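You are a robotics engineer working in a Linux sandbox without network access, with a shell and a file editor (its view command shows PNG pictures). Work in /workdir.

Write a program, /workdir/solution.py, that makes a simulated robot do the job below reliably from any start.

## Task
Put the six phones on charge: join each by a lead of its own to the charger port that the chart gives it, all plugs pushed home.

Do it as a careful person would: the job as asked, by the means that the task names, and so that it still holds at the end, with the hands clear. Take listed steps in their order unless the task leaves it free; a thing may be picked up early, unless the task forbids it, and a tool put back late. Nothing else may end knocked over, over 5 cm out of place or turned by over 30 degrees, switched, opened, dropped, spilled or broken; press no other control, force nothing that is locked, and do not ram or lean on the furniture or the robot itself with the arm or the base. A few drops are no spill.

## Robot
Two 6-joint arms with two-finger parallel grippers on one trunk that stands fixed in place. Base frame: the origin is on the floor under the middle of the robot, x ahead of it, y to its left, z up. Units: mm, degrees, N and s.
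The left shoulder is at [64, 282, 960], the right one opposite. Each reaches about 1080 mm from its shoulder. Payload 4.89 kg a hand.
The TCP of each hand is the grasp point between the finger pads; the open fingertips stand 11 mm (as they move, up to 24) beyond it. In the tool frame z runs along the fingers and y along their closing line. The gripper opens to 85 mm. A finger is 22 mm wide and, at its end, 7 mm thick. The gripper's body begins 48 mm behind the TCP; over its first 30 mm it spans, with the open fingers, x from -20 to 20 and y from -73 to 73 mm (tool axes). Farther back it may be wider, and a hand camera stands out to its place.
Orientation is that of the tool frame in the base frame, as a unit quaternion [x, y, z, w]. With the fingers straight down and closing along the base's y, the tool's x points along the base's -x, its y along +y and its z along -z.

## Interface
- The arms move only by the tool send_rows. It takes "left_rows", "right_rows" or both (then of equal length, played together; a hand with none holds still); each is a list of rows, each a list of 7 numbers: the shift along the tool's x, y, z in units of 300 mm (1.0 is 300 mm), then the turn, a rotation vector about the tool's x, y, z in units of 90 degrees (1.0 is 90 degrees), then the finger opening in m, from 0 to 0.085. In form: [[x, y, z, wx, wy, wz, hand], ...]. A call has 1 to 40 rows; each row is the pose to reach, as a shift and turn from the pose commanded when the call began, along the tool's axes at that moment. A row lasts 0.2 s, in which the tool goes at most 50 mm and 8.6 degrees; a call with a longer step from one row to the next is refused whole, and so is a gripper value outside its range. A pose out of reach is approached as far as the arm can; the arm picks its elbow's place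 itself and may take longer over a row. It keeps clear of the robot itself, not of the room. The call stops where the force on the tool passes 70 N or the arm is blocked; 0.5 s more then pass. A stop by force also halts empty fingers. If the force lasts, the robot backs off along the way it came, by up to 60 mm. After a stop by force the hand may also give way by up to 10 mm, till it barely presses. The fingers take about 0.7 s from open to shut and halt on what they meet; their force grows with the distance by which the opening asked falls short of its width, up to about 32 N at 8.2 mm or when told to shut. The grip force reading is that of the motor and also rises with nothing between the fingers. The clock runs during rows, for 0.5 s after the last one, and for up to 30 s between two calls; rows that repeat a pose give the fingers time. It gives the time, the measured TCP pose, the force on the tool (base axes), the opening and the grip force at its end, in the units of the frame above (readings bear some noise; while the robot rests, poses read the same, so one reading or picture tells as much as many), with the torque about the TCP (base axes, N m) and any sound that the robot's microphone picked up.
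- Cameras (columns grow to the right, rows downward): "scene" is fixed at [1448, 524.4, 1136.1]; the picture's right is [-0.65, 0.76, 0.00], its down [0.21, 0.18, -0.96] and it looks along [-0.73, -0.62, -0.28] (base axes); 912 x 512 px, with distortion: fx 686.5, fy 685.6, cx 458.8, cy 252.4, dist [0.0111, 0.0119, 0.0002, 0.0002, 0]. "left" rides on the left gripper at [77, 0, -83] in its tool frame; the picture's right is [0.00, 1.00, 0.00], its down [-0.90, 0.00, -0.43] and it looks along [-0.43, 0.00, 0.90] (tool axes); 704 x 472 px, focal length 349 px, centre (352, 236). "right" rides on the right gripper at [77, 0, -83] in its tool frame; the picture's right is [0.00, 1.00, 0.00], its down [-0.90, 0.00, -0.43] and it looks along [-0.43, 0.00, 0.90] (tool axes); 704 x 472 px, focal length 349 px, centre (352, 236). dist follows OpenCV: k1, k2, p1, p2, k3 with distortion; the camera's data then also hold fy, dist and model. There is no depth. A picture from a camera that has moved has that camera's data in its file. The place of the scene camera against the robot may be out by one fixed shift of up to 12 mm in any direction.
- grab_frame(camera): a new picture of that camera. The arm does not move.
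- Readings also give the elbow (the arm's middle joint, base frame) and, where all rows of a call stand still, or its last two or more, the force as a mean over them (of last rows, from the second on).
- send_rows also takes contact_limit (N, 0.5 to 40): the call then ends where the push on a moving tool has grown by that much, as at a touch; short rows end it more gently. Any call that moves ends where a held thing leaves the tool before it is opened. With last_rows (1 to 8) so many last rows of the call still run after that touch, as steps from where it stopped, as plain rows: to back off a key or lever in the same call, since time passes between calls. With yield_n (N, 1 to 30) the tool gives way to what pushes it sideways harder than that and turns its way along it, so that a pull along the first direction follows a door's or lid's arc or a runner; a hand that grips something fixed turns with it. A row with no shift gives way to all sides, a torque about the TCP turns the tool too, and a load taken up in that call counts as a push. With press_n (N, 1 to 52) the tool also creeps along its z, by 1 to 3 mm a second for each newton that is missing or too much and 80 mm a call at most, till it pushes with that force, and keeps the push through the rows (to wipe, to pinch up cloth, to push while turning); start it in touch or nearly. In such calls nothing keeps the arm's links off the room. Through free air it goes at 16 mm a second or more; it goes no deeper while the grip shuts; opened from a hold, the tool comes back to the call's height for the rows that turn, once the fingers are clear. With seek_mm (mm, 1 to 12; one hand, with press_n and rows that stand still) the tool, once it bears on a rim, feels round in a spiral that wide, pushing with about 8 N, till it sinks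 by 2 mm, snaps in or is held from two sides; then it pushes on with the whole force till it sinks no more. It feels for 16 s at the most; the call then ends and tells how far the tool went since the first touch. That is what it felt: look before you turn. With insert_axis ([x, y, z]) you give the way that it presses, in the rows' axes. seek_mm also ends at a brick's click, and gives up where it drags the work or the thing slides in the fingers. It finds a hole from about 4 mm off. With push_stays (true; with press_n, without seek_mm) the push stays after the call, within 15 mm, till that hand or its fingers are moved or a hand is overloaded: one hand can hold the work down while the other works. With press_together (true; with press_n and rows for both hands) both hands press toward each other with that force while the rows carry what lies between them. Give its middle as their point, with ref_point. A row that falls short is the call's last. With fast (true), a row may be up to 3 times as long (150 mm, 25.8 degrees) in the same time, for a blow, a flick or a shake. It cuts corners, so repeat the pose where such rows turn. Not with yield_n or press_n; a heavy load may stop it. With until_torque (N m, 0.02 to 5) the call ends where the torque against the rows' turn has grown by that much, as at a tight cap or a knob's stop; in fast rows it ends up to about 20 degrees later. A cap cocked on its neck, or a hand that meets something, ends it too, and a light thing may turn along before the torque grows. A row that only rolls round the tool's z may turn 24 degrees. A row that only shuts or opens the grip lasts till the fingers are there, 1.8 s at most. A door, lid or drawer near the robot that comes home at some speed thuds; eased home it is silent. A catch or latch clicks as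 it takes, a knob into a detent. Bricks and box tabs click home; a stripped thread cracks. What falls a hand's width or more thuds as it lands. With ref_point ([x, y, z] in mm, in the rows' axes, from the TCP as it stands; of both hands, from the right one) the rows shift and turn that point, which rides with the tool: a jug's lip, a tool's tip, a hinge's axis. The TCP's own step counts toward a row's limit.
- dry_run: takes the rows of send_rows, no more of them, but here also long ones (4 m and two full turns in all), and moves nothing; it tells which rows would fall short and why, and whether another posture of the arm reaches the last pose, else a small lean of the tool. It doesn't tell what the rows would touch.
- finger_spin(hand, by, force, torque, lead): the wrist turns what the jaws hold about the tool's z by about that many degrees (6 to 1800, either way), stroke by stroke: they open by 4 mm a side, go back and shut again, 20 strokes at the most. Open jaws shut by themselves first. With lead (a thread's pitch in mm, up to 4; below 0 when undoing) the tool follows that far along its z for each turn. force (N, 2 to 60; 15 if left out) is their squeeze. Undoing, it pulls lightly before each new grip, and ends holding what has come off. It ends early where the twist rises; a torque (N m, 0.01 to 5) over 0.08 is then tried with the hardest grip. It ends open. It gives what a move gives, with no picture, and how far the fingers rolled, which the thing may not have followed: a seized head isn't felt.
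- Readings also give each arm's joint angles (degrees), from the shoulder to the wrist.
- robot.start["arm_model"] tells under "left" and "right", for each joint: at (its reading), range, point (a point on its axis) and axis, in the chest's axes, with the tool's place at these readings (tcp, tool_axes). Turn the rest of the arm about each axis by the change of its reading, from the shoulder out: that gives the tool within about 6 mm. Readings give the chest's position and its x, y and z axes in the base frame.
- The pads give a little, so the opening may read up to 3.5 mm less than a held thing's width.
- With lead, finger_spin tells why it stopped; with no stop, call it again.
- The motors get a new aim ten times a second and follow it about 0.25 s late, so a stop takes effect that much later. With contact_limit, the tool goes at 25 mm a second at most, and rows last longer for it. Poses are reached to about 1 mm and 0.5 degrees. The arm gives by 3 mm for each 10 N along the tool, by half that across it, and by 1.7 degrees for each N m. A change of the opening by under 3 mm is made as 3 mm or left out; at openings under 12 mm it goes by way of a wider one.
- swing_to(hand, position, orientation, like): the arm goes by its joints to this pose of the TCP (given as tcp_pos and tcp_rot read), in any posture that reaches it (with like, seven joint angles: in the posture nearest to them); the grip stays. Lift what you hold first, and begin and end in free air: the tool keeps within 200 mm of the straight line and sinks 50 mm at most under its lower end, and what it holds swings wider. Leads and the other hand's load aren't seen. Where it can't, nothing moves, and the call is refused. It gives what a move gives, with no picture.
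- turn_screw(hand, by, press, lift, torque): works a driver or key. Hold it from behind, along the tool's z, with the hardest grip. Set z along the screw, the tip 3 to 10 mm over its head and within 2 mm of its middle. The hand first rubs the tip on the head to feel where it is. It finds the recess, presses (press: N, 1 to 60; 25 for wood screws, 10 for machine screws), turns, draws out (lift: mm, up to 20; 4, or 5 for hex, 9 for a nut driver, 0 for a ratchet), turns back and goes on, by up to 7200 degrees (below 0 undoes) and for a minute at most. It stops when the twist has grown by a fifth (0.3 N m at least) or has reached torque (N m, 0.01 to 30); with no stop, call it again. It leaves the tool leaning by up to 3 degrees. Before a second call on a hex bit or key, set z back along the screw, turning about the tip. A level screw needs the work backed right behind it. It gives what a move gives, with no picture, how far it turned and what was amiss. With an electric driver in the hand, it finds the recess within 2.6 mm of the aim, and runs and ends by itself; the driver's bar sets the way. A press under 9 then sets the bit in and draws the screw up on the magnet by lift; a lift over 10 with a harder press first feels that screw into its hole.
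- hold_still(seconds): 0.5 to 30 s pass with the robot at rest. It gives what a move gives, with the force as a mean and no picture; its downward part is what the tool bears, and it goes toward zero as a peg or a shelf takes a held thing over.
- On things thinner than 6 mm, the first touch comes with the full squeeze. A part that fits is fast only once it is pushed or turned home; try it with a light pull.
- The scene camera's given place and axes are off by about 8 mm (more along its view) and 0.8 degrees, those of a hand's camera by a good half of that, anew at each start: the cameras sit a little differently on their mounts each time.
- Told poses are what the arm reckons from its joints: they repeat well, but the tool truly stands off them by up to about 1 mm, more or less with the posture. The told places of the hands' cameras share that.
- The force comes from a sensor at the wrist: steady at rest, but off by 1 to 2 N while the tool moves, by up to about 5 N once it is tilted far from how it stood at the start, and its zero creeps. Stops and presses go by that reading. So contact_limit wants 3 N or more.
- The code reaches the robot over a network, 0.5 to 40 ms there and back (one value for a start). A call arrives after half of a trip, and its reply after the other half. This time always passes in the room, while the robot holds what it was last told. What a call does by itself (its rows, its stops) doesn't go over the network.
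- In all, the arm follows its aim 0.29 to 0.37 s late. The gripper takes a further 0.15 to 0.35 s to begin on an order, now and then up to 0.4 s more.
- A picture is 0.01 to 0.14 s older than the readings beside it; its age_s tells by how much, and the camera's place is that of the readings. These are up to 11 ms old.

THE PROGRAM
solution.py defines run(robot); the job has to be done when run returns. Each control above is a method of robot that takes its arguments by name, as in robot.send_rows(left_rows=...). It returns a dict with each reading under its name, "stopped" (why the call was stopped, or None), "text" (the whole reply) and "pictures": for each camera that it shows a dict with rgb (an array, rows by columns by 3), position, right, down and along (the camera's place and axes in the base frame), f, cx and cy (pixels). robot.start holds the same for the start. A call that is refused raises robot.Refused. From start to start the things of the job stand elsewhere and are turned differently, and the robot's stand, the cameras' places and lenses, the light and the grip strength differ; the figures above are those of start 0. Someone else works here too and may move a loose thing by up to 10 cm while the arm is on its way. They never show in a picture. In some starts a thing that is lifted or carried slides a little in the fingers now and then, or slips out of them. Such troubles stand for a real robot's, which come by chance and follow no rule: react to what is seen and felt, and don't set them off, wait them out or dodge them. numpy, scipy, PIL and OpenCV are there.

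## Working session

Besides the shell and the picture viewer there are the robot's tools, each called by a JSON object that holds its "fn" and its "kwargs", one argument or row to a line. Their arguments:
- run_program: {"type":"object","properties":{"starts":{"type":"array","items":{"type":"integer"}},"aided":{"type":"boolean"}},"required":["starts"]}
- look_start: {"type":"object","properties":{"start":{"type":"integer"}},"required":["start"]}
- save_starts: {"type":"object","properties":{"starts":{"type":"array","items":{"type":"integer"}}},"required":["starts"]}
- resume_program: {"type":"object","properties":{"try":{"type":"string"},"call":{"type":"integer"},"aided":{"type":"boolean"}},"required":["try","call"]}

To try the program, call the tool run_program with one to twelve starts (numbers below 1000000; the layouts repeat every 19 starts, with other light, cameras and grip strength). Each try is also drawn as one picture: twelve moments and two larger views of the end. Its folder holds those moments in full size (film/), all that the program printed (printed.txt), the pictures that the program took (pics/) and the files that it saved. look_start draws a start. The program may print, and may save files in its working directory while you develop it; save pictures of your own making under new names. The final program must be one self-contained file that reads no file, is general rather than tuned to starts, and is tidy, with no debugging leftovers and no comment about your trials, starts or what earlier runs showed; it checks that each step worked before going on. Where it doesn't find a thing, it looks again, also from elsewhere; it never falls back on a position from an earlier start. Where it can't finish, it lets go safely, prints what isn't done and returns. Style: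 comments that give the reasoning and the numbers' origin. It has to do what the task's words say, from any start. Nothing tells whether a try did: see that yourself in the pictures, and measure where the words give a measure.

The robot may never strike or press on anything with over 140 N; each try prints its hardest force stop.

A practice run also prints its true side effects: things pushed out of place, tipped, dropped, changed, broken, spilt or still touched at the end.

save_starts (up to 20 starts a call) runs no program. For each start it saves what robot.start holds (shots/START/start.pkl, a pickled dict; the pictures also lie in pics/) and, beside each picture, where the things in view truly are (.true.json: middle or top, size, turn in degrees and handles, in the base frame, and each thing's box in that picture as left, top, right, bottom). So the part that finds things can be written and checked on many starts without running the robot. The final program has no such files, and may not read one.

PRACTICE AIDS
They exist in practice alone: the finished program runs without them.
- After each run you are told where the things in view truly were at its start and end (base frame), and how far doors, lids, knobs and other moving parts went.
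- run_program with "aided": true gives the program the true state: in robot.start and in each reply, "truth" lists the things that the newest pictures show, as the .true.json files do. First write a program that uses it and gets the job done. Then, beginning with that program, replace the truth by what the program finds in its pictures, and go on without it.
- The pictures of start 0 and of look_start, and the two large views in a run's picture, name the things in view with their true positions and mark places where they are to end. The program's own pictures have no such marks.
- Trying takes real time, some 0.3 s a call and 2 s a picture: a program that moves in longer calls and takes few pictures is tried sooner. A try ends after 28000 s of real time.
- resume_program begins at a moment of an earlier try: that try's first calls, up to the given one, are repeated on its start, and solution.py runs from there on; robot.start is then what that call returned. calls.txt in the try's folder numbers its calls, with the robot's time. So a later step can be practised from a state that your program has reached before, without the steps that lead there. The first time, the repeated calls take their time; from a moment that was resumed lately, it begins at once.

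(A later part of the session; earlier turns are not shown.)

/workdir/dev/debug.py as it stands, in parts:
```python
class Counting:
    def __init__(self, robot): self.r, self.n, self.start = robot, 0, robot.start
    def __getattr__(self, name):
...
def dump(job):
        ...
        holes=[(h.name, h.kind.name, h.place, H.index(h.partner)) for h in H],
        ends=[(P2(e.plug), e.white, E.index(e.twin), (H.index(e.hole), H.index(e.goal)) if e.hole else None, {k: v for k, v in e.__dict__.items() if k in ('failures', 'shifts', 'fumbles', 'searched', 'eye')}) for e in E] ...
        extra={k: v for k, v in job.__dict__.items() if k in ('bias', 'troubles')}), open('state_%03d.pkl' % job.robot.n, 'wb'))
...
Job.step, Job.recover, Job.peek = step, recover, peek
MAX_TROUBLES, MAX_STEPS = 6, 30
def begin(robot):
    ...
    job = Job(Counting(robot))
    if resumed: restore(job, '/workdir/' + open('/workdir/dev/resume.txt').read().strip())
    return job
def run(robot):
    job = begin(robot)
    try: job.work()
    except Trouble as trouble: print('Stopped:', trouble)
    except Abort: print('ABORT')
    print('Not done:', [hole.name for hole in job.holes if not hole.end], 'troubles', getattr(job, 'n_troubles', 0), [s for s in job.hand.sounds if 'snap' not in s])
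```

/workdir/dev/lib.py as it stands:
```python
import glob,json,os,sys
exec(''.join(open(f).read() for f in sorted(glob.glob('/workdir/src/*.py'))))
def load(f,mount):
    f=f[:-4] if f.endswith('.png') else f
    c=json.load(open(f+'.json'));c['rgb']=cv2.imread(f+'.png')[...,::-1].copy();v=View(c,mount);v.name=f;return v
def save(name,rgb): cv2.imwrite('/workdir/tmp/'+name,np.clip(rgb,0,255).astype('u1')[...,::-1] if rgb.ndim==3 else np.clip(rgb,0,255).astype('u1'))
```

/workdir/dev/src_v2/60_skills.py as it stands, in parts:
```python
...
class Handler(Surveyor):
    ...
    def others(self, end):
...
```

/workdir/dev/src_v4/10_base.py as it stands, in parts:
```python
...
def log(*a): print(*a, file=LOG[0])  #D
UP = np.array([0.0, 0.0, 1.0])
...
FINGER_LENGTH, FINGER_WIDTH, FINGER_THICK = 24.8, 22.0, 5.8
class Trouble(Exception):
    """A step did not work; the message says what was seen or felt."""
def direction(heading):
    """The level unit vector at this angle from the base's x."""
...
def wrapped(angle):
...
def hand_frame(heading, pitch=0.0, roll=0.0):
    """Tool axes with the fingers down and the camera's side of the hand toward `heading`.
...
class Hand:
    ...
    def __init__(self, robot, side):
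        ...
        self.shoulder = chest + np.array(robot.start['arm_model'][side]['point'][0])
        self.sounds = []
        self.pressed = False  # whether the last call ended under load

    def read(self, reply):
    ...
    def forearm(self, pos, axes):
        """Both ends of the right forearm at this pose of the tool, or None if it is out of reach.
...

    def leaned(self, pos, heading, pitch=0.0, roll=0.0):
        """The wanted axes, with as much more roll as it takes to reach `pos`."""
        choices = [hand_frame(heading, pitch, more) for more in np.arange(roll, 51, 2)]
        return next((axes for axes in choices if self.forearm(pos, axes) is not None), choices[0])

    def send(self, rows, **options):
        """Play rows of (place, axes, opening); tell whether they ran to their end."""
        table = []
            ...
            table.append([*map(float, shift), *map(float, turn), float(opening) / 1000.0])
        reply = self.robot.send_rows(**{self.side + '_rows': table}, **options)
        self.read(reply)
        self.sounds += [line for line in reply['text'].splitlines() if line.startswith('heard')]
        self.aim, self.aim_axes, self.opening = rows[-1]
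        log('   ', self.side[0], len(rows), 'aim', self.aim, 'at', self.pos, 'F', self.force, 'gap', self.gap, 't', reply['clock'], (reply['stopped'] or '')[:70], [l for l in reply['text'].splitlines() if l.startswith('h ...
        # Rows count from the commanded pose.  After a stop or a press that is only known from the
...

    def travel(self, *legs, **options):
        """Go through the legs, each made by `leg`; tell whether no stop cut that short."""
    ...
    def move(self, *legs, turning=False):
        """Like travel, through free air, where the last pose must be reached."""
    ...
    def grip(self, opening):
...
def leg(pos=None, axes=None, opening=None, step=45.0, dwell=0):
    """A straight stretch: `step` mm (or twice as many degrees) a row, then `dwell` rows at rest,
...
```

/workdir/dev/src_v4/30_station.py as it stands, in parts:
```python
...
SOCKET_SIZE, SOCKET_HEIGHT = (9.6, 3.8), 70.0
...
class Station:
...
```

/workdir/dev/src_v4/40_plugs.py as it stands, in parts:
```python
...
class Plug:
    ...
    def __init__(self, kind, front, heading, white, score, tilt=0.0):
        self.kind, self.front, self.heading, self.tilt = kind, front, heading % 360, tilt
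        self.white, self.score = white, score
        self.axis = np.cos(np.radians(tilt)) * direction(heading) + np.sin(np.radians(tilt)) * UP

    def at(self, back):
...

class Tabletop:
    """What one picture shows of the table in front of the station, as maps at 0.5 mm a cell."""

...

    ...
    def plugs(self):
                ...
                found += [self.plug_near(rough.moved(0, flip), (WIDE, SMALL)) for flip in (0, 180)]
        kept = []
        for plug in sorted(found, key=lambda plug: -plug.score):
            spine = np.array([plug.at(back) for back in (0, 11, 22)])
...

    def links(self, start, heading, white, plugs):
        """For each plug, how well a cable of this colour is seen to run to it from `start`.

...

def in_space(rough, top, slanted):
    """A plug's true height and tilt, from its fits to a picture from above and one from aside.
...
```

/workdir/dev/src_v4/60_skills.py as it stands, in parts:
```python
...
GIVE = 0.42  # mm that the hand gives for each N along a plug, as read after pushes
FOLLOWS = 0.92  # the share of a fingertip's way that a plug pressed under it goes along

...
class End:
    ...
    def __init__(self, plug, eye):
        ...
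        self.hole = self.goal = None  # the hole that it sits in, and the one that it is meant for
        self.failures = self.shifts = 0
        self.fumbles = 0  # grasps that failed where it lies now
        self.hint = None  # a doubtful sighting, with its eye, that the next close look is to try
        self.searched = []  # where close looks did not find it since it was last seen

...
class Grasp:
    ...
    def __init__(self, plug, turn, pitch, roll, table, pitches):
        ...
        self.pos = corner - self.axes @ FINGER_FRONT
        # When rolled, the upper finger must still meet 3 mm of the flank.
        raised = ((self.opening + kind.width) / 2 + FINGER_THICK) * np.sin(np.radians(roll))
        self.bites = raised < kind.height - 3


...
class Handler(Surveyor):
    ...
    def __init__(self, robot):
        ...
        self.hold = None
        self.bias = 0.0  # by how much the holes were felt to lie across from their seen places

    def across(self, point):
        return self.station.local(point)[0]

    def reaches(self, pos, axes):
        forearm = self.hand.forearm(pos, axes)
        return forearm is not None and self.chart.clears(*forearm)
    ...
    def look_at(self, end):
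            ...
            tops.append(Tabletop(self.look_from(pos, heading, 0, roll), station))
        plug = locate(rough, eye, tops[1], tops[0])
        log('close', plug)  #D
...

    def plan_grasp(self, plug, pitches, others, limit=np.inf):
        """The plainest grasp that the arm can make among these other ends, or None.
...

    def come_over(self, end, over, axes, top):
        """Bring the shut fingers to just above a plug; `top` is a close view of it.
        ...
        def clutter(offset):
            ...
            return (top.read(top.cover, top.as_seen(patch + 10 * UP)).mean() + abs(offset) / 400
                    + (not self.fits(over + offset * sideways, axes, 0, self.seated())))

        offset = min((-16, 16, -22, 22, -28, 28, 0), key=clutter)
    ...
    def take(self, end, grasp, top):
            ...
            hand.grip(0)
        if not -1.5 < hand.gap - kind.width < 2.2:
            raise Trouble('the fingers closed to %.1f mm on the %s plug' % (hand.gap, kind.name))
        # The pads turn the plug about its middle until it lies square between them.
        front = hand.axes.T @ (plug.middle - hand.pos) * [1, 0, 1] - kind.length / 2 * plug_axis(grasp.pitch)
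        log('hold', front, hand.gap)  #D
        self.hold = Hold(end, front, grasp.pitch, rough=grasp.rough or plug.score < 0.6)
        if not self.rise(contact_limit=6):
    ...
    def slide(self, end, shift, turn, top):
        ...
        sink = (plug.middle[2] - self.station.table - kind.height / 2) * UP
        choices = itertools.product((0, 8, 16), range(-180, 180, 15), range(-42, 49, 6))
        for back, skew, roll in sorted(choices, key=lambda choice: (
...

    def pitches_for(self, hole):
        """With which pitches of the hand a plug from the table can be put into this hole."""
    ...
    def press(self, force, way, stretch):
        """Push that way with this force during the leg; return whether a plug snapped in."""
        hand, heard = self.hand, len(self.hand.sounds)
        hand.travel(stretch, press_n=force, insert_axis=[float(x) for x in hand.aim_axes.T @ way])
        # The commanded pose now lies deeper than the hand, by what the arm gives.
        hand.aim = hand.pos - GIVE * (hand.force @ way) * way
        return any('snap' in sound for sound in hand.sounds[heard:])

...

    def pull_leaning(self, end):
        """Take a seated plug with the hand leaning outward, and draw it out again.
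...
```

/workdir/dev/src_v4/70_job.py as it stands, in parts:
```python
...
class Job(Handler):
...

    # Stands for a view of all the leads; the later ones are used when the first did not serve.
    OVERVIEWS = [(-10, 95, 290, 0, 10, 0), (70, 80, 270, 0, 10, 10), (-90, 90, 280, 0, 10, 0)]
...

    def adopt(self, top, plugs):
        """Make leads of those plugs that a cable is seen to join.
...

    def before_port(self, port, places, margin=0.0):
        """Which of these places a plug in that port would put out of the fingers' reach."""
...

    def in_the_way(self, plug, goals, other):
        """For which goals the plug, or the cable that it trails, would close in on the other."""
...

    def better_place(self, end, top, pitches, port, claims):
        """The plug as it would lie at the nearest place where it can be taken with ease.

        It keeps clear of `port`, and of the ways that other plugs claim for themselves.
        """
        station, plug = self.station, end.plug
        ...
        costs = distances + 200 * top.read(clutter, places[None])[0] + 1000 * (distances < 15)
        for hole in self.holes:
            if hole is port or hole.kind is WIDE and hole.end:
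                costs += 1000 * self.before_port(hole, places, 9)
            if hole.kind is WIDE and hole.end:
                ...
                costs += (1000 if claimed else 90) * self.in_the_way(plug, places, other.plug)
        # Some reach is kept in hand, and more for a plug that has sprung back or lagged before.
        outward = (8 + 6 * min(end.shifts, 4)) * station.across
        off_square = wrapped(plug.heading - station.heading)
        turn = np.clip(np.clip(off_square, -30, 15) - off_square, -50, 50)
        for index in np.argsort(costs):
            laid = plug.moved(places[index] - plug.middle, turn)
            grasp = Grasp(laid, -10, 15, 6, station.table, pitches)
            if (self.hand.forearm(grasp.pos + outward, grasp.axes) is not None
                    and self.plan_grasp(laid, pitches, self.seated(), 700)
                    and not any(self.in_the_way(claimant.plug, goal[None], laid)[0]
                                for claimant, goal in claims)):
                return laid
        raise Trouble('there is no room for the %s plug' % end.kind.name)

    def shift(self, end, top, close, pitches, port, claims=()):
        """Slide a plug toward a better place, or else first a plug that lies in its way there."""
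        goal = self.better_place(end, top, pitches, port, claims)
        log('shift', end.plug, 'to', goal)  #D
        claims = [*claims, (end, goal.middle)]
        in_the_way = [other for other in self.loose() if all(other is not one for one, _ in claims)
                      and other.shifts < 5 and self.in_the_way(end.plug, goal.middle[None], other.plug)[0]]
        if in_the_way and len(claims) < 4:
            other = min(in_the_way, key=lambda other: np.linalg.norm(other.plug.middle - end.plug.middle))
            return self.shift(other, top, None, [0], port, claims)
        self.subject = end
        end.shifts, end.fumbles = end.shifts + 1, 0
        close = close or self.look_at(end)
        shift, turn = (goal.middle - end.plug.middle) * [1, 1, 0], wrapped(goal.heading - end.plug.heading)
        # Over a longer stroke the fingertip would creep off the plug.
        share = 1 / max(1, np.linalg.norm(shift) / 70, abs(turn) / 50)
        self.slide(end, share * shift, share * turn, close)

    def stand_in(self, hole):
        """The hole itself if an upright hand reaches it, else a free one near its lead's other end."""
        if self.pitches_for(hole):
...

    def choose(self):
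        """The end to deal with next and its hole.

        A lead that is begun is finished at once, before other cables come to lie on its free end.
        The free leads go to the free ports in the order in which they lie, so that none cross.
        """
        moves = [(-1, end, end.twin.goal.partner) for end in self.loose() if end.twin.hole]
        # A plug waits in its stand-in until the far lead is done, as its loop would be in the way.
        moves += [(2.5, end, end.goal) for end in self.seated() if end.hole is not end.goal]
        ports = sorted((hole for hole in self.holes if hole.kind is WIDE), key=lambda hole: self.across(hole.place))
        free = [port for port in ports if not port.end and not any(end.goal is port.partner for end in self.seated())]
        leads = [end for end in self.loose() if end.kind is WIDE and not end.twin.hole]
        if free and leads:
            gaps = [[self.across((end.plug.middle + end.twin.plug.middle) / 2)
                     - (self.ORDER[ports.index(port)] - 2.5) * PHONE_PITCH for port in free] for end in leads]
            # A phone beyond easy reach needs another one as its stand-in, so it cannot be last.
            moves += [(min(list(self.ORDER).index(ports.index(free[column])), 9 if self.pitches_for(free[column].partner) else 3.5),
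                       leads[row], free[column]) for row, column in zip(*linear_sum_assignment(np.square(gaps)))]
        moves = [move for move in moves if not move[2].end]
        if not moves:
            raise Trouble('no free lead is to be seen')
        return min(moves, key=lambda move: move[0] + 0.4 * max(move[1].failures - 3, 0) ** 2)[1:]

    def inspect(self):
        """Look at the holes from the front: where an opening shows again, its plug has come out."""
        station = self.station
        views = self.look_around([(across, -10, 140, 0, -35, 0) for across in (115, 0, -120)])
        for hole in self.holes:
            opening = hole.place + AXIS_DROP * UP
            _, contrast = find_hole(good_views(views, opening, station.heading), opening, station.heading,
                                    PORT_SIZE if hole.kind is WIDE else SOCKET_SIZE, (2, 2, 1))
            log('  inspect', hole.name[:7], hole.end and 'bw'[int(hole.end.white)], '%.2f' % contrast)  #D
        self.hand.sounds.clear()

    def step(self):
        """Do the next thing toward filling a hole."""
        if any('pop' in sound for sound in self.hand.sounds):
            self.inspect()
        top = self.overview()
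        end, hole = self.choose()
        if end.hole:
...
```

```bash
cd /workdir; cat > dev/ed.py <<'E'
"""tiny edit helpers"""
def sub(name, old, new, n=1):
    p='/workdir/src/'+name if '/' not in name else name; s=open(p).read()
    assert s.count(old)>=1, ('missing', old[:60])
    assert n!=1 or s.count(old)==1, ('ambiguous', old[:60], s.count(old))
    open(p,'w').write(s.replace(old,new))
def between(name, start, stop, new):
    """replace from `start` up to (not including) `stop` (None = end of file)"""
    p='/workdir/src/'+name if '/' not in name else name; s=open(p).read()
    assert s.count(start)==1, ('start', start, s.count(start))
    i=s.index(start); j=len(s) if stop is None else s.index(stop,i+1)
    open(p,'w').write(s[:i]+new+s[j:])
B,C,S,H,P,V,K,J='10_base.py 20_camera.py 30_station.py 35_chart.py 40_plugs.py 50_survey.py 60_skills.py 70_job.py'.split()
E
cat > tmp/e1.py <<'E'
import sys; sys.path.insert(0,'/workdir/dev'); from ed import *
between(B,'    def leaned(','    def send(','''    def leaned(self, pos, heading, pitch=0.0, roll=0.0):
        """The wanted axes, leaning away from the robot by as much as it takes to reach `pos`."""
        choices = (Rotation.from_euler('y', -np.arange(0, 51, 2)[:, None], degrees=True).as_matrix()
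                   @ hand_frame(heading, pitch, roll))
        return next((axes for axes in choices if self.forearm(pos, axes) is not None), choices[0])

''')
sub(B,'''        reply = self.robot.send_rows(**{self.side + '_rows': table}, **options)
''','''        try:
            reply = self.robot.send_rows(**{self.side + '_rows': table}, **options)
        except self.robot.Refused as refusal:
            raise Trouble('a move was refused: %s' % refusal)
''')
sub(B,'''        self.sounds += [line for line in reply['text'].splitlines() if line.startswith('heard')]
''','''        heard = ' '.join(line for line in reply['text'].splitlines() if line.startswith('heard'))
        self.snaps += heard.count('snap')
        self.pops += [self.pos] * heard.count('pop')
''')
sub(B,'''        self.sounds = []
''','''        self.snaps = 0  # how many plugs were heard to go home
        self.pops = []  # where the hand was when plugs were heard to come out
''')
sub('/workdir/dev/debug.py',"def __init__(self, robot): self.r, self.n, self.start = robot, 0, robot.start","def __init__(self, robot): self.r, self.n, self.start, self.Refused = robot, 0, robot.start, robot.Refused")
sub('/workdir/dev/debug.py',"[s for s in job.hand.sounds if 'snap' not in s]","job.hand.pops")

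sub(P,'''def in_space(rough''','''class Overlay(Tabletop):
    """What pictures from several sides have in common, as if seen from far above.

    Cables and plugs in the air appear at another place in each picture, and so drop out, while a
    plug that lies on the table under them stays whole.
    """

    def __init__(self, tops):
        vars(self).update(vars(tops[0]))
        seen = np.array([top.seen for top in tops])
        self.eye, self.seen = self.origin + 1e6 * UP, seen.any(0)
        self.cover = np.where(seen == self.seen, [top.cover for top in tops], 1).min(0)
        self.shade = np.average([top.shade for top in tops], 0, seen + 1e-6)
        self.on_table = np.max([top.on_table for top in tops], 0)


def in_space(rough''')

# ---- skills
sub(K,'''        # When rolled, the upper finger must still meet 3 mm of the flank.
        raised = ((self.opening + kind.width) / 2 + FINGER_THICK) * np.sin(np.radians(roll))
        self.bites = raised < kind.height - 3
''','''        # When rolled, the upper finger must still meet 5 mm of the flank, whose edges are round.
        raised = ((self.opening + kind.width) / 2 + FINGER_THICK) * np.sin(np.radians(roll))
        self.bites = raised < kind.height - 5
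''')
sub(K,'''        self.bias = 0.0  # by how much the holes were felt to lie across from their seen places
''','''        self.bias = 0.0  # by how much the holes were felt to lie across from their seen places
        self.dice = np.random.default_rng(0)

    def whim(self, end):
        """A random cost that grows with an end's failures, so that no try repeats the last one."""
        return min(end.failures, 4) * self.dice.random()
''')
between(K,'''        plug = locate(rough, eye, tops[1], tops[0])''','    def plan_grasp(','''        plug, best = locate(rough, eye, tops[1], tops[0]), tops[1]
        log('close', plug)  #D
        # A plug in the open scores 0.7, one among cables 0.55, and cables alone up to 0.45.
        if plug.score < 0.62:
            overlay = Overlay(tops)
            sink = rough.middle[2] - station.table - end.kind.height / 2
            lying = overlay.plug_near(rough.moved(-sink * UP), [end.kind])
            log('  lying', lying)  #D
            if lying.white == end.white and lying.score > plug.score + 0.04:
                plug, best = lying, overlay
        for t in self.truth:  #D
            if 'plug' in t['name'] and np.linalg.norm(t['centre'] - plug.middle) < 15: log('   truth', t['name'], t['centre'] - plug.at((plug.kind.length - plug.kind.tip_length) / 2), (t['yaw'] - 90) % 360, 'tilt', 90 - t['tilt'])  #D
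        end.hint = None
        other = best.plug_near(plug, [WIDE if plug.kind is SMALL else SMALL])
        log('  other %.2f' % other.score) if other.score > plug.score - 0.1 else 0  #D
        if plug.score < max(0.48, other.score - 0.07):
            end.searched.append(rough.middle)
            raise Trouble('the %s plug is not where it was seen' % end.kind.name)
        plug.measured = best is tops[1] and plug.score > 0.6
        end.plug, end.eye = plug, tops[1].eye
        return tops[1]

''')
sub(P,'''        self.white, self.score = white, score
        self.axis''','''        self.white, self.score = white, score
        self.measured = False  # whether its height and tilt are known for sure
        self.axis''')
sub(K,"rough=grasp.rough or plug.score < 0.6)","rough=grasp.rough or not plug.measured)\n        end.fumbles, end.searched = 0, []")
between(K,'    def plan_grasp(','    def come_over(','''    def plan_grasp(self, plug, pitches, others, limit):
        """The plainest grasp that the arm can make among these other ends, or None.

        `pitches` are those that suit its hole, and `limit` is the greatest oddness allowed.  The
        pads square a plug that lies up to 20 degrees off their line.  Pitched backward, they only
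        catch its rear corners.
        """
        def oddness(choice):
            pitch = choice[1]
            return np.square(choice) @ [1, 0.5, 6] + 200 * (pitch not in pitches) + PLAIN * (pitch < -5)

        choices = itertools.product(range(-20, 21, 5), range(-25, 31, 5), range(0, 7, 2))
        for choice in sorted(choices, key=oddness):
            if oddness(choice) > limit:
                break
            grasp = Grasp(plug, *choice, self.station.table, pitches)
            if grasp.bites and self.fits(grasp.pos, grasp.axes, grasp.opening, others):
                return grasp
        return None

''')
sub(K,"FOLLOWS = 0.92","PLAIN = 900  # the oddness up to which a grasp is better than sliding the plug first\nFOLLOWS = 0.92")
sub(K,"+ (not self.fits(over + offset * sideways, axes, 0, self.seated())))","+ (not self.fits(over + offset * sideways, axes, 0, self.seated()))\n                    + 0.08 * self.whim(end))")
sub(K,'''        if not -1.5 < hand.gap - kind.width < 2.2:
''','''        if not -1.5 < hand.gap - kind.width < 2.2:
            if not plug.measured:
                end.searched.append(plug.middle)
''')
between(K,'''        choices = itertools.product((0, 8, 16)''','    def pitches_for(','''
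        def stroke(back, skew, roll):
            """Poses along the way, with the hand growing as upright as the reach allows."""
            spot = plug.at(kind.length / 2 + back) + early * sideways + kind.height / 2 * UP

            def pose(share, last_roll):
                axes = hand_frame(plug.heading + skew + share * turn, 0, roll + share * (last_roll - roll))
                edge = [0, -np.sign(roll) * FINGER_THICK, FINGER_LENGTH]
                return spot + share * way - axes @ edge, axes

            rolls = np.sign(roll) * np.arange(6, abs(roll), 3)
            last_roll = next((less for less in rolls if self.reaches(*pose(1, less - 2 * np.sign(roll)))), roll)
            return (pose(share, last_roll) for share in np.linspace(0, 1, 5))

        def oddness(choice):
            back, skew, roll = choice
            return (3 * back + abs(wrapped(2 * skew)) / 8 + abs(roll) + 8 * self.whim(end)
                    + abs(wrapped(plug.heading + skew - self.station.heading)) / 10)

        choices = itertools.product((0, 8, 16), range(-180, 180, 15), range(-42, 49, 6))
        choice = next((choice for choice in sorted(choices, key=oddness)
                       if all(self.fits(pos - sink, axes, 0, self.seated()) for pos, axes in stroke(*choice))), None)
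        if not choice:
            raise Trouble('the %s plug at %s is out of reach' % (kind.name, plug.middle.round()))
        log('slide', plug, shift[:2], '%.0f' % turn, 'hand', *choice)  #D
        (first, axes), *others = stroke(*choice)
        self.come_over(end, first + (2 + 0.25 * abs(plug.tilt)) * UP, axes, top)
        hand.travel(leg(first - sink - 6 * UP, step=2), contact_limit=4)
        # 1.2 mm beyond the touch make some 4 N.  At over 10 mm a second the fingertip would skid.
        pressed = (hand.pos[2] - first[2] - 1.2) * UP
        log('  pressed', pressed[2])  #D
        hand.travel(leg(first + pressed, dwell=1),
                    *(leg(pos + pressed, axes, step=1.8) for pos, axes in others),
                    leg(dwell=1), leg(others[-1][0] + pressed + 5 * UP), contact_limit=9)
        end.plug = plug.moved(shift - sink, turn)
        self.rise(contact_limit=5)

''')
sub(K,'''        hand, heard = self.hand, len(self.hand.sounds)
''','''        hand, snaps = self.hand, self.hand.snaps
''')
sub(K,"        return any('snap' in sound for sound in hand.sounds[heard:])","        return hand.snaps > snaps")
between(K,'    def pull_leaning(',None,'''    def grip_seated(self, end, top):
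        """Close the fingers on a plug that sits in a hole.

        A plug picked off the table lies square to the fingers, so the hand must be upright to put
        it in, and upright it does not reach the farthest holes.  A plug meant for one of those is
        taken with the hand leaning outward.  At 28 degrees the pads bear on two opposite edges of
        the body, straight across its diagonal, and so do not twist it.
        """
        hand, station, kind, front = self.hand, self.station, end.kind, end.plug.front
        pitches = self.pitches_for(end.hole) if self.pitches_for(end.goal) else []
        if pitches:
            pitch, roll = pitches[0], 0
            grasp = Grasp(end.plug, 0, pitch, roll, station.table, pitches)
            pos = grasp.pos
            self.come_over(end, pos + (kind.height + 2.5) * UP, grasp.axes, top)
            hand.grip(grasp.opening)
        else:
            pitch, roll = 0, 28
            axes = hand_frame(station.heading, pitch, roll)
            # 8.5 mm behind the body's front, the lower finger clears the shelf.
            pos = front - axes @ [-19.5, 0, 14]
            hand.move(leg(pos - 40 * axes[:, 2], axes, kind.width + 12, dwell=3))
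        if not hand.travel(leg(pos, step=4, dwell=2), contact_limit=5):
            raise Trouble('the way to the plug in %s is barred' % end.hole.name)
        hand.grip(0)
        if hand.gap < kind.height - 2:
            self.unseat(end)
            raise Trouble('a %s plug has left its hole' % kind.name)
        if abs(hand.gap - kind.width) > 3.5:
            raise Trouble('the fingers closed to %.1f mm on the plug in %s' % (hand.gap, end.hole.name))
        self.hold = Hold(end, hand.axes.T @ (front - hand.pos) * [1, 0, 1], pitch, roll)

    def draw_out(self, end, top):
        """Take a plug out of its hole."""
        hand, pops = self.hand, len(self.hand.pops)
        self.grip_seated(end, top)
        self.unseat(end)
        hand.move(leg(hand.pos + 22 * self.station.ahead, step=3, dwell=1))
        del hand.pops[pops:pops + 1]
        self.check_hold()
        self.rise(contact_limit=6)

    def push_home(self, end, top):
        """Push on a plug in its hole; return whether it had come loose and has snapped in again."""
        self.grip_seated(end, top)
        snapped = self.press(22, -self.station.ahead, leg(dwell=9))
        self.hand.travel(leg(self.hand.pos, step=4, dwell=1))
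        self.let_go()
        return snapped

    def tug(self, toward):
        """Carry the held plug so far out that its cable draws the other end away from there."""
        hand, station = self.hand, self.station
        out = station.at(min(self.across(toward), -40), 310, 200)
        level = np.linalg.norm((out - toward)[:2])
        # A cable this long starts to draw its plug when it is nearly straight.
        out[2] = station.table + np.sqrt(max((CABLE_LENGTH + 100) ** 2 - level ** 2, 150 ** 2))
        back = hand.pos, hand.axes
        hand.travel(leg(out, hand.leaned(out, station.heading, 15), step=10, dwell=1), contact_limit=4)
        log('tug', out, hand.pos)  #D
        hand.travel(leg(*back, step=20, dwell=1))
        self.check_hold()
''')
E
python tmp/e1.py; grep -n "sounds" src/*.py dev/debug.py
```

```text
src/70_job.py:198:        self.hand.sounds.clear()
src/70_job.py:202:        if any('pop' in sound for sound in self.hand.sounds):
```

```bash
cd /workdir; cat > tmp/e2.py <<'E'
import sys; sys.path.insert(0,'/workdir/dev'); from ed import *
between(P,'''        kept = []
        for plug in sorted(found''','    def links(','''        return distinct(found)

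''')
sub(P,'''class Tabletop:''','''def distinct(plugs):
    """The surest of these sightings, without those that overlap a surer one."""
    kept = []
    for plug in sorted(plugs, key=lambda plug: -plug.score):
        spine = np.array([plug.at(back) for back in (0, 11, 22)])
        if plug.score > 0.35 and all(np.linalg.norm(spine - other.at(back), axis=1).min() > 9
                                     for other in kept for back in (-4, 4, 12, 20, 28)):
            kept.append(plug)
    return kept


class Tabletop:''')
between(J,'    # Stands for a view of all','    def adopt(','''    # Stands for a view of all the leads: from above, and from either side.
    OVERVIEWS = np.array([(-10, 95, 290, 0, 10, 0), (-180, 90, 260, 0, 10, 20), (80, 70, 250, 0, 10, 8)])
    # The order of the leads, counted from the robot.  The two farthest are out of reach and have
    # to be slid nearer, so the one before them goes first and makes room.
    SEQUENCE = (3, 4, 5, 2, 1, 0)

    def __init__(self, robot):
        super().__init__(robot)
        self.troubles = 0
        self.top = None  # the last overview
        self.subject = None  # the end that is being dealt with
        self.suspects = []  # seated ends that may have come loose

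    def overview(self):
        """Look at all the leads, and bring what is known of their ends up to date."""
        # After each trouble the stands shift, so that other things are hidden than before.
        stands = self.OVERVIEWS + [(0, -25, 20)[self.troubles % 3], 0, 0, 0, 0, 0]
        top = self.top = Tabletop(self.look_around(stands[:1])[0], self.station)
        # Plugs that are in their holes appear in the picture too, shifted by their height.
        seated = [top.as_seen(end.plug.at(back)) for end in self.seated() for back in (6, 18, 30)]
        sources = {plug: top for plug in top.plugs()
                   if all(np.linalg.norm(plug.middle - place) > 11 for place in seated)}
        if sum(plug.score > 0.62 for plug in sources) < len(self.holes) - len(self.seated()):
            overlay = Overlay([top] + [Tabletop(view, self.station) for view in self.look_around(stands[1:])])
            log('  single', list(sources))  #D
            # What only the first picture shows is in the air, and so more often a cable.
            for plug in sources:
                plug.score -= 0.08
            sources.update({plug: overlay for plug in overlay.plugs()})
            log('  overlay', [plug for plug in sources if sources[plug] is overlay])  #D
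        self.adopt(top, self.follow(distinct(sources), sources))
        log('overview', [end.plug if not end.hint and end.eye is sources.get(end.plug, end).eye and end.plug.score else ('?', end.plug) for end in self.loose()])  #D
        return top

    def follow(self, plugs, sources):
        """Match the known loose ends with the plugs now seen; return the plugs left over.

        Most plugs stay where they were, so the cost soon levels off with distance: one that was
        dragged far cannot take the place of one that lies still.  An end may also be hidden, but
        that grows less likely with each close look that does not find it.
        """
        loose = self.loose()
        costs = np.zeros((len(loose), len(plugs) + len(loose)))
        for row, end in enumerate(loose):
            costs[row] = 1.35 + 0.3 * min(len(end.searched), 2)
            for column, plug in enumerate(plugs):
                distance = np.linalg.norm(plug.middle - sources[plug].as_seen(end.plug.middle))
                tried = sum(np.linalg.norm(plug.middle - place) < 15 for place in end.searched)
                costs[row, column] = (1 - np.exp(-distance / 25) + distance / 900 + 0.8 * tried
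                                      + abs(wrapped(plug.heading - end.plug.heading)) / 900
                                      + 3 * max(0.62 - plug.score, 0) + 0.9 * (plug.white != end.white)
                                      + 0.3 * (plug.kind is not end.kind))
        columns = linear_sum_assignment(costs)[1]
        for end, column in zip(loose, columns):
            end.hint = None
            if column < len(plugs):
                source = sources[plugs[column]]
                plug = source.plug_near(plugs[column], [end.kind])
                plug.white = end.white
                sources[plug] = source  #D
                if min(plug.score, plugs[column].score) > 0.56:
                    end.plug, end.eye = plug, source.eye
                else:
                    end.hint = plug, source.eye
        return [plug for column, plug in enumerate(plugs) if column not in columns]

''')
sub(J,"end.plug if not end.hint and end.eye is sources.get(end.plug, end).eye and end.plug.score else ('?', end.plug)","end.plug if end.plug in sources else ('?', end.plug, end.hint and end.hint[0])")
between(J,'    def before_port(','    def in_the_way(','''    def before_port(self, port, places, aside=0.0, ahead=0.0):
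        """Which of these places a plug in that port would put out of the fingers' reach, give or
        take the margins."""
        offsets = places - port.place
        return ((abs(offsets @ self.station.across) < 21 + aside)
                & (offsets @ self.station.ahead < 50 + ahead))

    def overreach(self, plug):
        """How far a plug lies beyond the 927 mm that an upright hand reaches at the table."""
        return np.linalg.norm((plug.middle - self.hand.shoulder)[:2]) - 927

''')
sub(J,"self.before_port(hole, places, 9)","self.before_port(hole, places, 9, 9)")
sub(J,"def better_place(self, end, top, pitches, port, claims):","def better_place(self, end, top, pitches, port=None, claims=(), slack=0.0):")
sub(J,'''        It keeps clear of `port`, and of the ways that other plugs claim for themselves.
''','''        It keeps clear of `port`, and of the ways that other plugs claim for themselves.  With
        `slack` it may still lie so far out of reach.
''')
sub(J,'''        for hole in self.holes:
            if hole is port''','''        # Pushed back along its own cable, a plug tends to swing round or to spring back.
        costs += np.maximum((places - plug.middle) @ direction(plug.heading), 0)
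        for hole in self.holes:
            if hole is port''')
between(J,'''        # Some reach is kept in hand''','    def stand_in(','''        # Some reach is kept in hand, and more for a plug that has sprung back or lagged before.
        outward = (6 + 5 * min(end.shifts, 4) - slack) * station.across
        off_square = wrapped(plug.heading - station.heading)
        turn = np.clip(np.clip(off_square, -30, 15) - off_square, -50, 50)
        for index in np.argsort(costs):
            laid = plug.moved(places[index] - plug.middle, turn)
            farther = laid.moved(outward)
            if (self.overreach(farther) < 70 and self.plan_grasp(farther, pitches, [], 500)
                    and (slack or self.plan_grasp(laid, pitches, self.seated(), 500))
                    and not any(self.in_the_way(claimant.plug, goal[None], laid)[0]
                                for claimant, goal in claims)):
                return laid
        raise Trouble('there is no room for the %s plug' % end.kind.name)

    def shift(self, end, top, close, pitches, port=None, claims=(), slack=0.0):
        """Slide a plug toward a better place, or else first a plug that lies in its way there."""
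        goal = self.better_place(end, top, pitches, port, claims, slack)
        log('shift', end.plug, 'to', goal)  #D
        claims = [*claims, (end, goal.middle)]
        in_the_way = [other for other in self.loose() if all(other is not one for one, _ in claims)
                      and other.shifts < 5 and other.failures < 3
                      and self.in_the_way(end.plug, goal.middle[None], other.plug)[0]]
        if in_the_way and len(claims) < 4:
            other = min(in_the_way, key=lambda other: np.linalg.norm(other.plug.middle - end.plug.middle))
            return self.shift(other, top, None, [0], port, claims)
        self.subject = end
        end.shifts, end.fumbles = end.shifts + 1, 0
        close = close or self.look_at(end)
        shift, turn = (goal.middle - end.plug.middle) * [1, 1, 0], wrapped(goal.heading - end.plug.heading)
        # Over a longer stroke the fingertip would creep off the plug.
        share = 1 / max(1, np.linalg.norm(shift) / 80, abs(turn) / 50)
        self.slide(end, share * shift, share * turn, close)

''')
between(J,'    def choose(',None,'''    def choose(self):
        """The end to deal with next and its hole; of a fresh lead, the wide end.

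        A lead that is begun is finished at once, before other cables come to lie on its free end.
        The free leads go to the free pairs of holes in the order in which they lie, so that the
        fewest cross.
        """
        moves = [(-1, end, end.twin.goal.partner) for end in self.loose() if end.twin.hole]
        # A plug waits in its stand-in until the far leads are done, as its loop would be in the way.
        moves += [(2.5, end, end.goal) for end in self.seated() if end.hole is not end.goal]
        ports = sorted((hole for hole in self.holes if hole.kind is WIDE),
                       key=lambda port: self.across(port.place + port.partner.place))
        goals = [end.goal for end in self.seated()]
        free = [port for port in ports if port not in goals and port.partner not in goals]
        leads = [end for end in self.loose() if end.kind is WIDE and not end.twin.hole]
        if free and leads:
            gaps = [[self.across((end.plug.middle + end.twin.plug.middle) / 2)
                     - (ports.index(port) - 2.5) * PHONE_PITCH for port in free] for end in leads]
            for row, column in zip(*linear_sum_assignment(np.square(gaps))):
                port = free[column]
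                turn = self.SEQUENCE.index(ports.index(port))
                # A phone beyond easy reach needs another one as its stand-in, so it cannot be last.
                moves.append((turn if self.pitches_for(port.partner) else min(turn, 3.5), leads[row], port))
        moves = [move for move in moves if not move[2].end]
        if not moves:
            raise Trouble('no free lead is to be seen')
        return min(moves, key=lambda move: move[0] + 0.4 * max(move[1].failures - 6, 0) ** 2)[1:]

    def small_goes_first(self, wide, port):
        """Whether a fresh lead is better begun at its small end.

        The end that waits is drawn up to 30 mm toward the charger, and must not get under a plug
        there.  And of a far lead, the nearer end clears the way for the other.
        """
        def cornered(end, ports):
            return any(self.before_port(hole, end.plug.middle, 10, 30) for hole in ports)

        small = wide.twin
        filled = [end.hole for end in self.seated() if end.kind is WIDE]
        if port.partner.end or abs(wide.failures - small.failures) > 2:
            return wide.failures > small.failures and not port.partner.end
        return (self.overreach(wide.plug) > max(self.overreach(small.plug), 0)
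                or cornered(small, filled + [port]) and not cornered(wide, filled))

    def inspect(self):
        """Look at the holes from the front, and note the plugs that may have come out.

        Where an opening shows again, its plug is gone.  But after a pop one may also sit loose in
        its hole, most likely near where the hand was.
        """
        station, pops = self.station, self.hand.pops
        views = self.look_around([(across, -10, 140, 0, -35, 0) for across in (115, 0, -120)])
        for end in self.seated():
            opening = end.hole.place + AXIS_DROP * UP
            _, contrast = find_hole(good_views(views, opening, station.heading), opening, station.heading,
                                    PORT_SIZE if end.kind is WIDE else SOCKET_SIZE, (2, 2, 1))
            log('  inspect', end.hole.name[:7], 'bw'[int(end.white)], '%.2f' % contrast)  #D
            if contrast > 9:
                self.suspects.append(end)
        if len(pops) > len(self.suspects):
            self.suspects += sorted(self.seated(), key=lambda end: np.linalg.norm(end.plug.middle - pops[0]))[:5]
        pops.clear()

    def set_free(self, end, top):
        """Make a plug that is lost or stuck fit to be taken; return False if there is no need.

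        A plug that covers it is taken out for the time being.  Otherwise it is drawn into the
        open by its lead's other end.
        """
        for other in self.seated():
            if end.setbacks >= 2 and other.kind is WIDE and self.before_port(other.hole, end.plug.middle):
                end.setbacks, end.searched, port = 0, [], other.hole
                log('evict', port.name)  #D
                self.draw_out(other, top)
                self.put_down(self.better_place(other, top, [0], port))
                return True
        if end.twin.hole and (len(end.searched) >= 3 or end.setbacks >= 5 or end.shifts >= 8):
            end.setbacks, end.shifts, end.searched, hole = 0, 0, [], end.twin.hole
            self.draw_out(end.twin, top)
            self.tug(end.plug.middle)
            end.plug = end.plug.moved(60 * self.station.ahead)
            self.insert(hole)
            return True
        return False

    def step(self):
        """Do the next thing toward filling a hole."""
        top = self.overview()
        if self.suspects:
            end = self.suspects.pop(0)
            if end.hole and self.push_home(end, top):
                self.suspects.clear()
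            return
        end, hole = self.choose()
        self.subject = end
        if end.hole:
            self.draw_out(end, top)
            return self.insert(end.goal)
        if not end.twin.hole:
            # A leaning hand needs room, so a far plug is slid in before its own lead stands there.
            if self.overreach(end.plug) > 65 and end.shifts < 4 and end.failures < 3:
                return self.shift(end, top, None, [0], slack=30)
            if self.small_goes_first(end, hole):
                end, hole = end.twin, hole.partner
        self.subject = end
        log('=====', end.plug, 'for', hole.name)  #D
        if self.set_free(end, top):
            return
        if hole.misses and hole.kind is SMALL:
            self.measure_again(hole)
            hole.misses = 0
        target = self.stand_in(hole)
        pitches = self.pitches_for(target)
        # A loose plug right before the port would end up under the one that goes in there.
        for other in self.loose():
            if (hole.kind is WIDE and other is not end and other.shifts < 3 and other.failures < 3
                    and self.before_port(hole, other.plug.middle)):
                return self.shift(other, top, None, [0], hole)
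        close = self.look_at(end)
        grasp = self.plan_grasp(end.plug, pitches, [other for other in self.ends if other is not end],
                                PLAIN if end.shifts < 2 else np.inf)
        if end.fumbles >= 2 or not grasp:
            return self.shift(end, top, close, pitches)
        end.fumbles += 1
        self.take(end, grasp, close)
        end.goal = hole
        self.insert(target)

    def recover(self):
        """After a trouble: lay down a plug that is still held, and lift the hand."""
        end = self.hold and self.hold.end
        if end and not end.hole and self.hand.gap > 5:
            try:
                place = self.better_place(end, self.top, [0])
            except Trouble:
                place = end.plug
            return self.put_down(place)
        if end and not end.hole:
            # It has slipped out, and lies somewhere below.
            below = np.append(self.held_front()[:2], self.station.table + end.kind.height / 2)
            end.plug = end.plug.moved(below - end.plug.front)
        self.let_go()

    def undone(self):
        """The ports that are not yet joined to their phones."""
        return [hole for hole in self.holes
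                if hole.kind is WIDE and not (hole.end and hole.end.twin.hole is hole.partner)]

    def work(self):
        """Go on until all is done and has been checked, or troubles will not cease."""
        self.survey()
        log('pitches', [(hole.name, self.pitches_for(hole)) for hole in self.holes])  #D
        checked = False
        for _ in range(150):
            try:
                self.subject = None
                if not self.suspects and (self.hand.pops or not (self.undone() or checked)):
                    checked = not self.undone()
                    self.inspect()
                if not (self.undone() or self.suspects) or self.troubles > 40:
                    return
                self.step()
            except Trouble as trouble:
                log('TROUBLE', trouble)  #D
                self.troubles += 1
                if self.subject:
                    self.subject.failures += 1
                    self.subject.setbacks += 1
                self.recover()


def run(robot):
    job = Job(robot)
    try:
        job.work()
        job.look_around(job.OVERVIEWS[:1])
    except Trouble as trouble:
        print('Stopped:', trouble)
    print('Not done:', [hole.name for hole in job.undone()])
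''')
sub(K,'''        self.failures = self.shifts = 0
''','''        self.failures = self.shifts = 0
        self.setbacks = 0  # failures since it was last in the fingers or set free
''')
sub(K,"end.fumbles, end.searched = 0, []","end.fumbles, end.setbacks, end.searched = 0, 0, []")
sub(K,"  # where close looks did not find it since it was last seen","  # where it was sought in vain since it was last in the fingers")
D='/workdir/dev/debug.py'
sub(D,"'fumbles', 'searched'","'fumbles', 'setbacks', 'searched'")
sub(D,"    try: job.work()\n","    try: job.work(); job.look_around(job.OVERVIEWS[:1])\n")
sub(D,"MAX_TROUBLES, MAX_STEPS = 6, 30","MAX_TROUBLES, MAX_STEPS = 8, 36")
E
python tmp/e2.py; sh dev/build.sh; cat dev/t_top2.py | head -40; cat dev/build.sh
```

```text
exec(open('/workdir/dev/lib.py').read())
import pickle
LOG[0]=open('/dev/null','w')
start=pickle.load(open('/workdir/shots/0/start.pkl','rb'))
class R: pass
r=R(); r.start=start
charts=pickle.load(open('/workdir/tmp/charts.pkl','rb'))
def job_for(s):
    j=Job(r); o,h,c=charts[s]; j.station=Station(o,h); j.chart=Chart.__new__(Chart); j.chart.__dict__=c; return j
if __name__=='__main__':
  for s in range(8):
    j=job_for(s); st=j.station
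    out='%d '%s
    for hd in (90,70,50):
        out+=' | h%d'%hd
        for a in (-60,0,60,120):
            ok=[]
            for p in range(-15,46,5):
                ax=hand_frame(hd,p); pos=st.at(a,-14,44+1.5)-ax@FINGER_FRONT
                f=j.hand.forearm(pos,ax)
                if f is not None and j.chart.clears(*f): ok.append(p)
            out+=' %s'%(('%d..%d'%(ok[0],ok[-1])) if ok else '-')
    print(out)
cd /workdir
if [ "$1" = final ]; then cat src/*.py | grep -v '#D$' > solution.py; else cat src/*.py dev/debug.py $1 > solution.py; fi
python -m py_compile solution.py
```

```bash
cd /workdir; cat > tmp/t.py <<'E'
exec(open('/workdir/dev/t_top2.py').read().split("if __name__")[0])
for s in (0,1,4):
    j=job_for(s); st=j.station
    for o in j.OVERVIEWS:
      for d in (0,-25,20):
        pos=st.at(o[0]+d,*o[1:3]); ax=j.hand.leaned(pos,90+o[3],*o[4:])
        print(s,o[0]+d,'lean %.0f'%np.degrees(np.arcsin(ax[0,2])),st.local(pos+ax@[77,0,-83]).round(),j.reaches(pos,ax),end=' | ')
      print()
    for x in (900,915,930,945,960):
        p=Plug(WIDE,np.array([x,st.origin[1]+35,744.]),90,False,.7); q=Plug(SMALL,np.array([x,st.origin[1]+35,743.5]),90,False,.7)
        t=time.time(); g=j.plan_grasp(p,[0,5,10,15],[],500); h=j.plan_grasp(q,[0],[],500)
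        print(x,'%.0f'%j.overreach(p),g and (g.turn,g.pitch,g.roll),h and (h.turn,h.pitch,h.roll),'%.2f'%(time.time()-t),end='; ')
    print()
E
python tmp/t.py
```

```text
0 -10 lean 0 [-10. 156. 385.] True | 0 -35 lean 0 [-35. 156. 385.] True | 0 10 lean 0 [ 10. 156. 385.] True | 
0 -180 lean 20 [-213.  151.  349.] True | 0 -205 lean 20 [-238.  151.  349.] True | 0 -160 lean 20 [-193.  151.  349.] True | 
0 80 lean 8 [ 67. 131. 344.] True | 0 55 lean 8 [ 42. 131. 344.] True | 0 100 lean 10 [ 83. 131. 344.] True | 
900 -0 (0, 5, 0) (5, 0, 2) 0.01; 915 13 (0, 10, 2) (0, 10, 2) 0.03; 930 27 (-5, 15, 2) (-5, 15, 2) 0.05; 945 41 (-5, 15, 6) None 0.08; 960 54 None None 0.12; 
1 -10 lean 0 [-10. 156. 385.] True | 1 -35 lean 0 [-35. 156. 385.] True | 1 10 lean 0 [ 10. 156. 385.] True | 
1 -180 lean 20 [-213.  151.  349.] True | 1 -205 lean 20 [-238.  151.  349.] True | 1 -160 lean 20 [-193.  151.  349.] True | 
1 80 lean 8 [ 67. 131. 344.] True | 1 55 lean 8 [ 42. 131. 344.] True | 1 100 lean 8 [ 87. 131. 344.] True | 
900 -19 (0, 0, 0) (0, 0, 0) 0.01; 915 -6 (0, 5, 0) (0, 0, 2) 0.01; 930 8 (-5, 5, 2) (5, 0, 4) 0.02; 945 22 (0, 10, 4) (0, 10, 4) 0.02; 960 36 (-10, 15, 4) None 0.04; 
4 -10 lean 0 [-10. 156. 385.] True | 4 -35 lean 0 [-35. 156. 385.] True | 4 10 lean 0 [ 10. 156. 385.] True | 
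4 -180 lean 20 [-213.  151.  349.] True | 4 -205 lean 20 [-238.  151.  349.] True | 4 -160 lean 20 [-193.  151.  349.] True | 
4 80 lean 8 [ 67. 131. 344.] True | 4 55 lean 8 [ 42. 131. 344.] True | 4 100 lean 8 [ 87. 131. 344.] True | 
900 -37 (0, 0, 0) (0, 0, 0) 0.00; 915 -22 (0, 0, 0) (0, 0, 0) 0.00; 930 -8 (0, 5, 0) (0, 0, 2) 0.01; 945 6 (0, 5, 2) (0, 0, 4) 0.01; 960 20 (0, 10, 4) (0, 10, 4) 0.02; 
```

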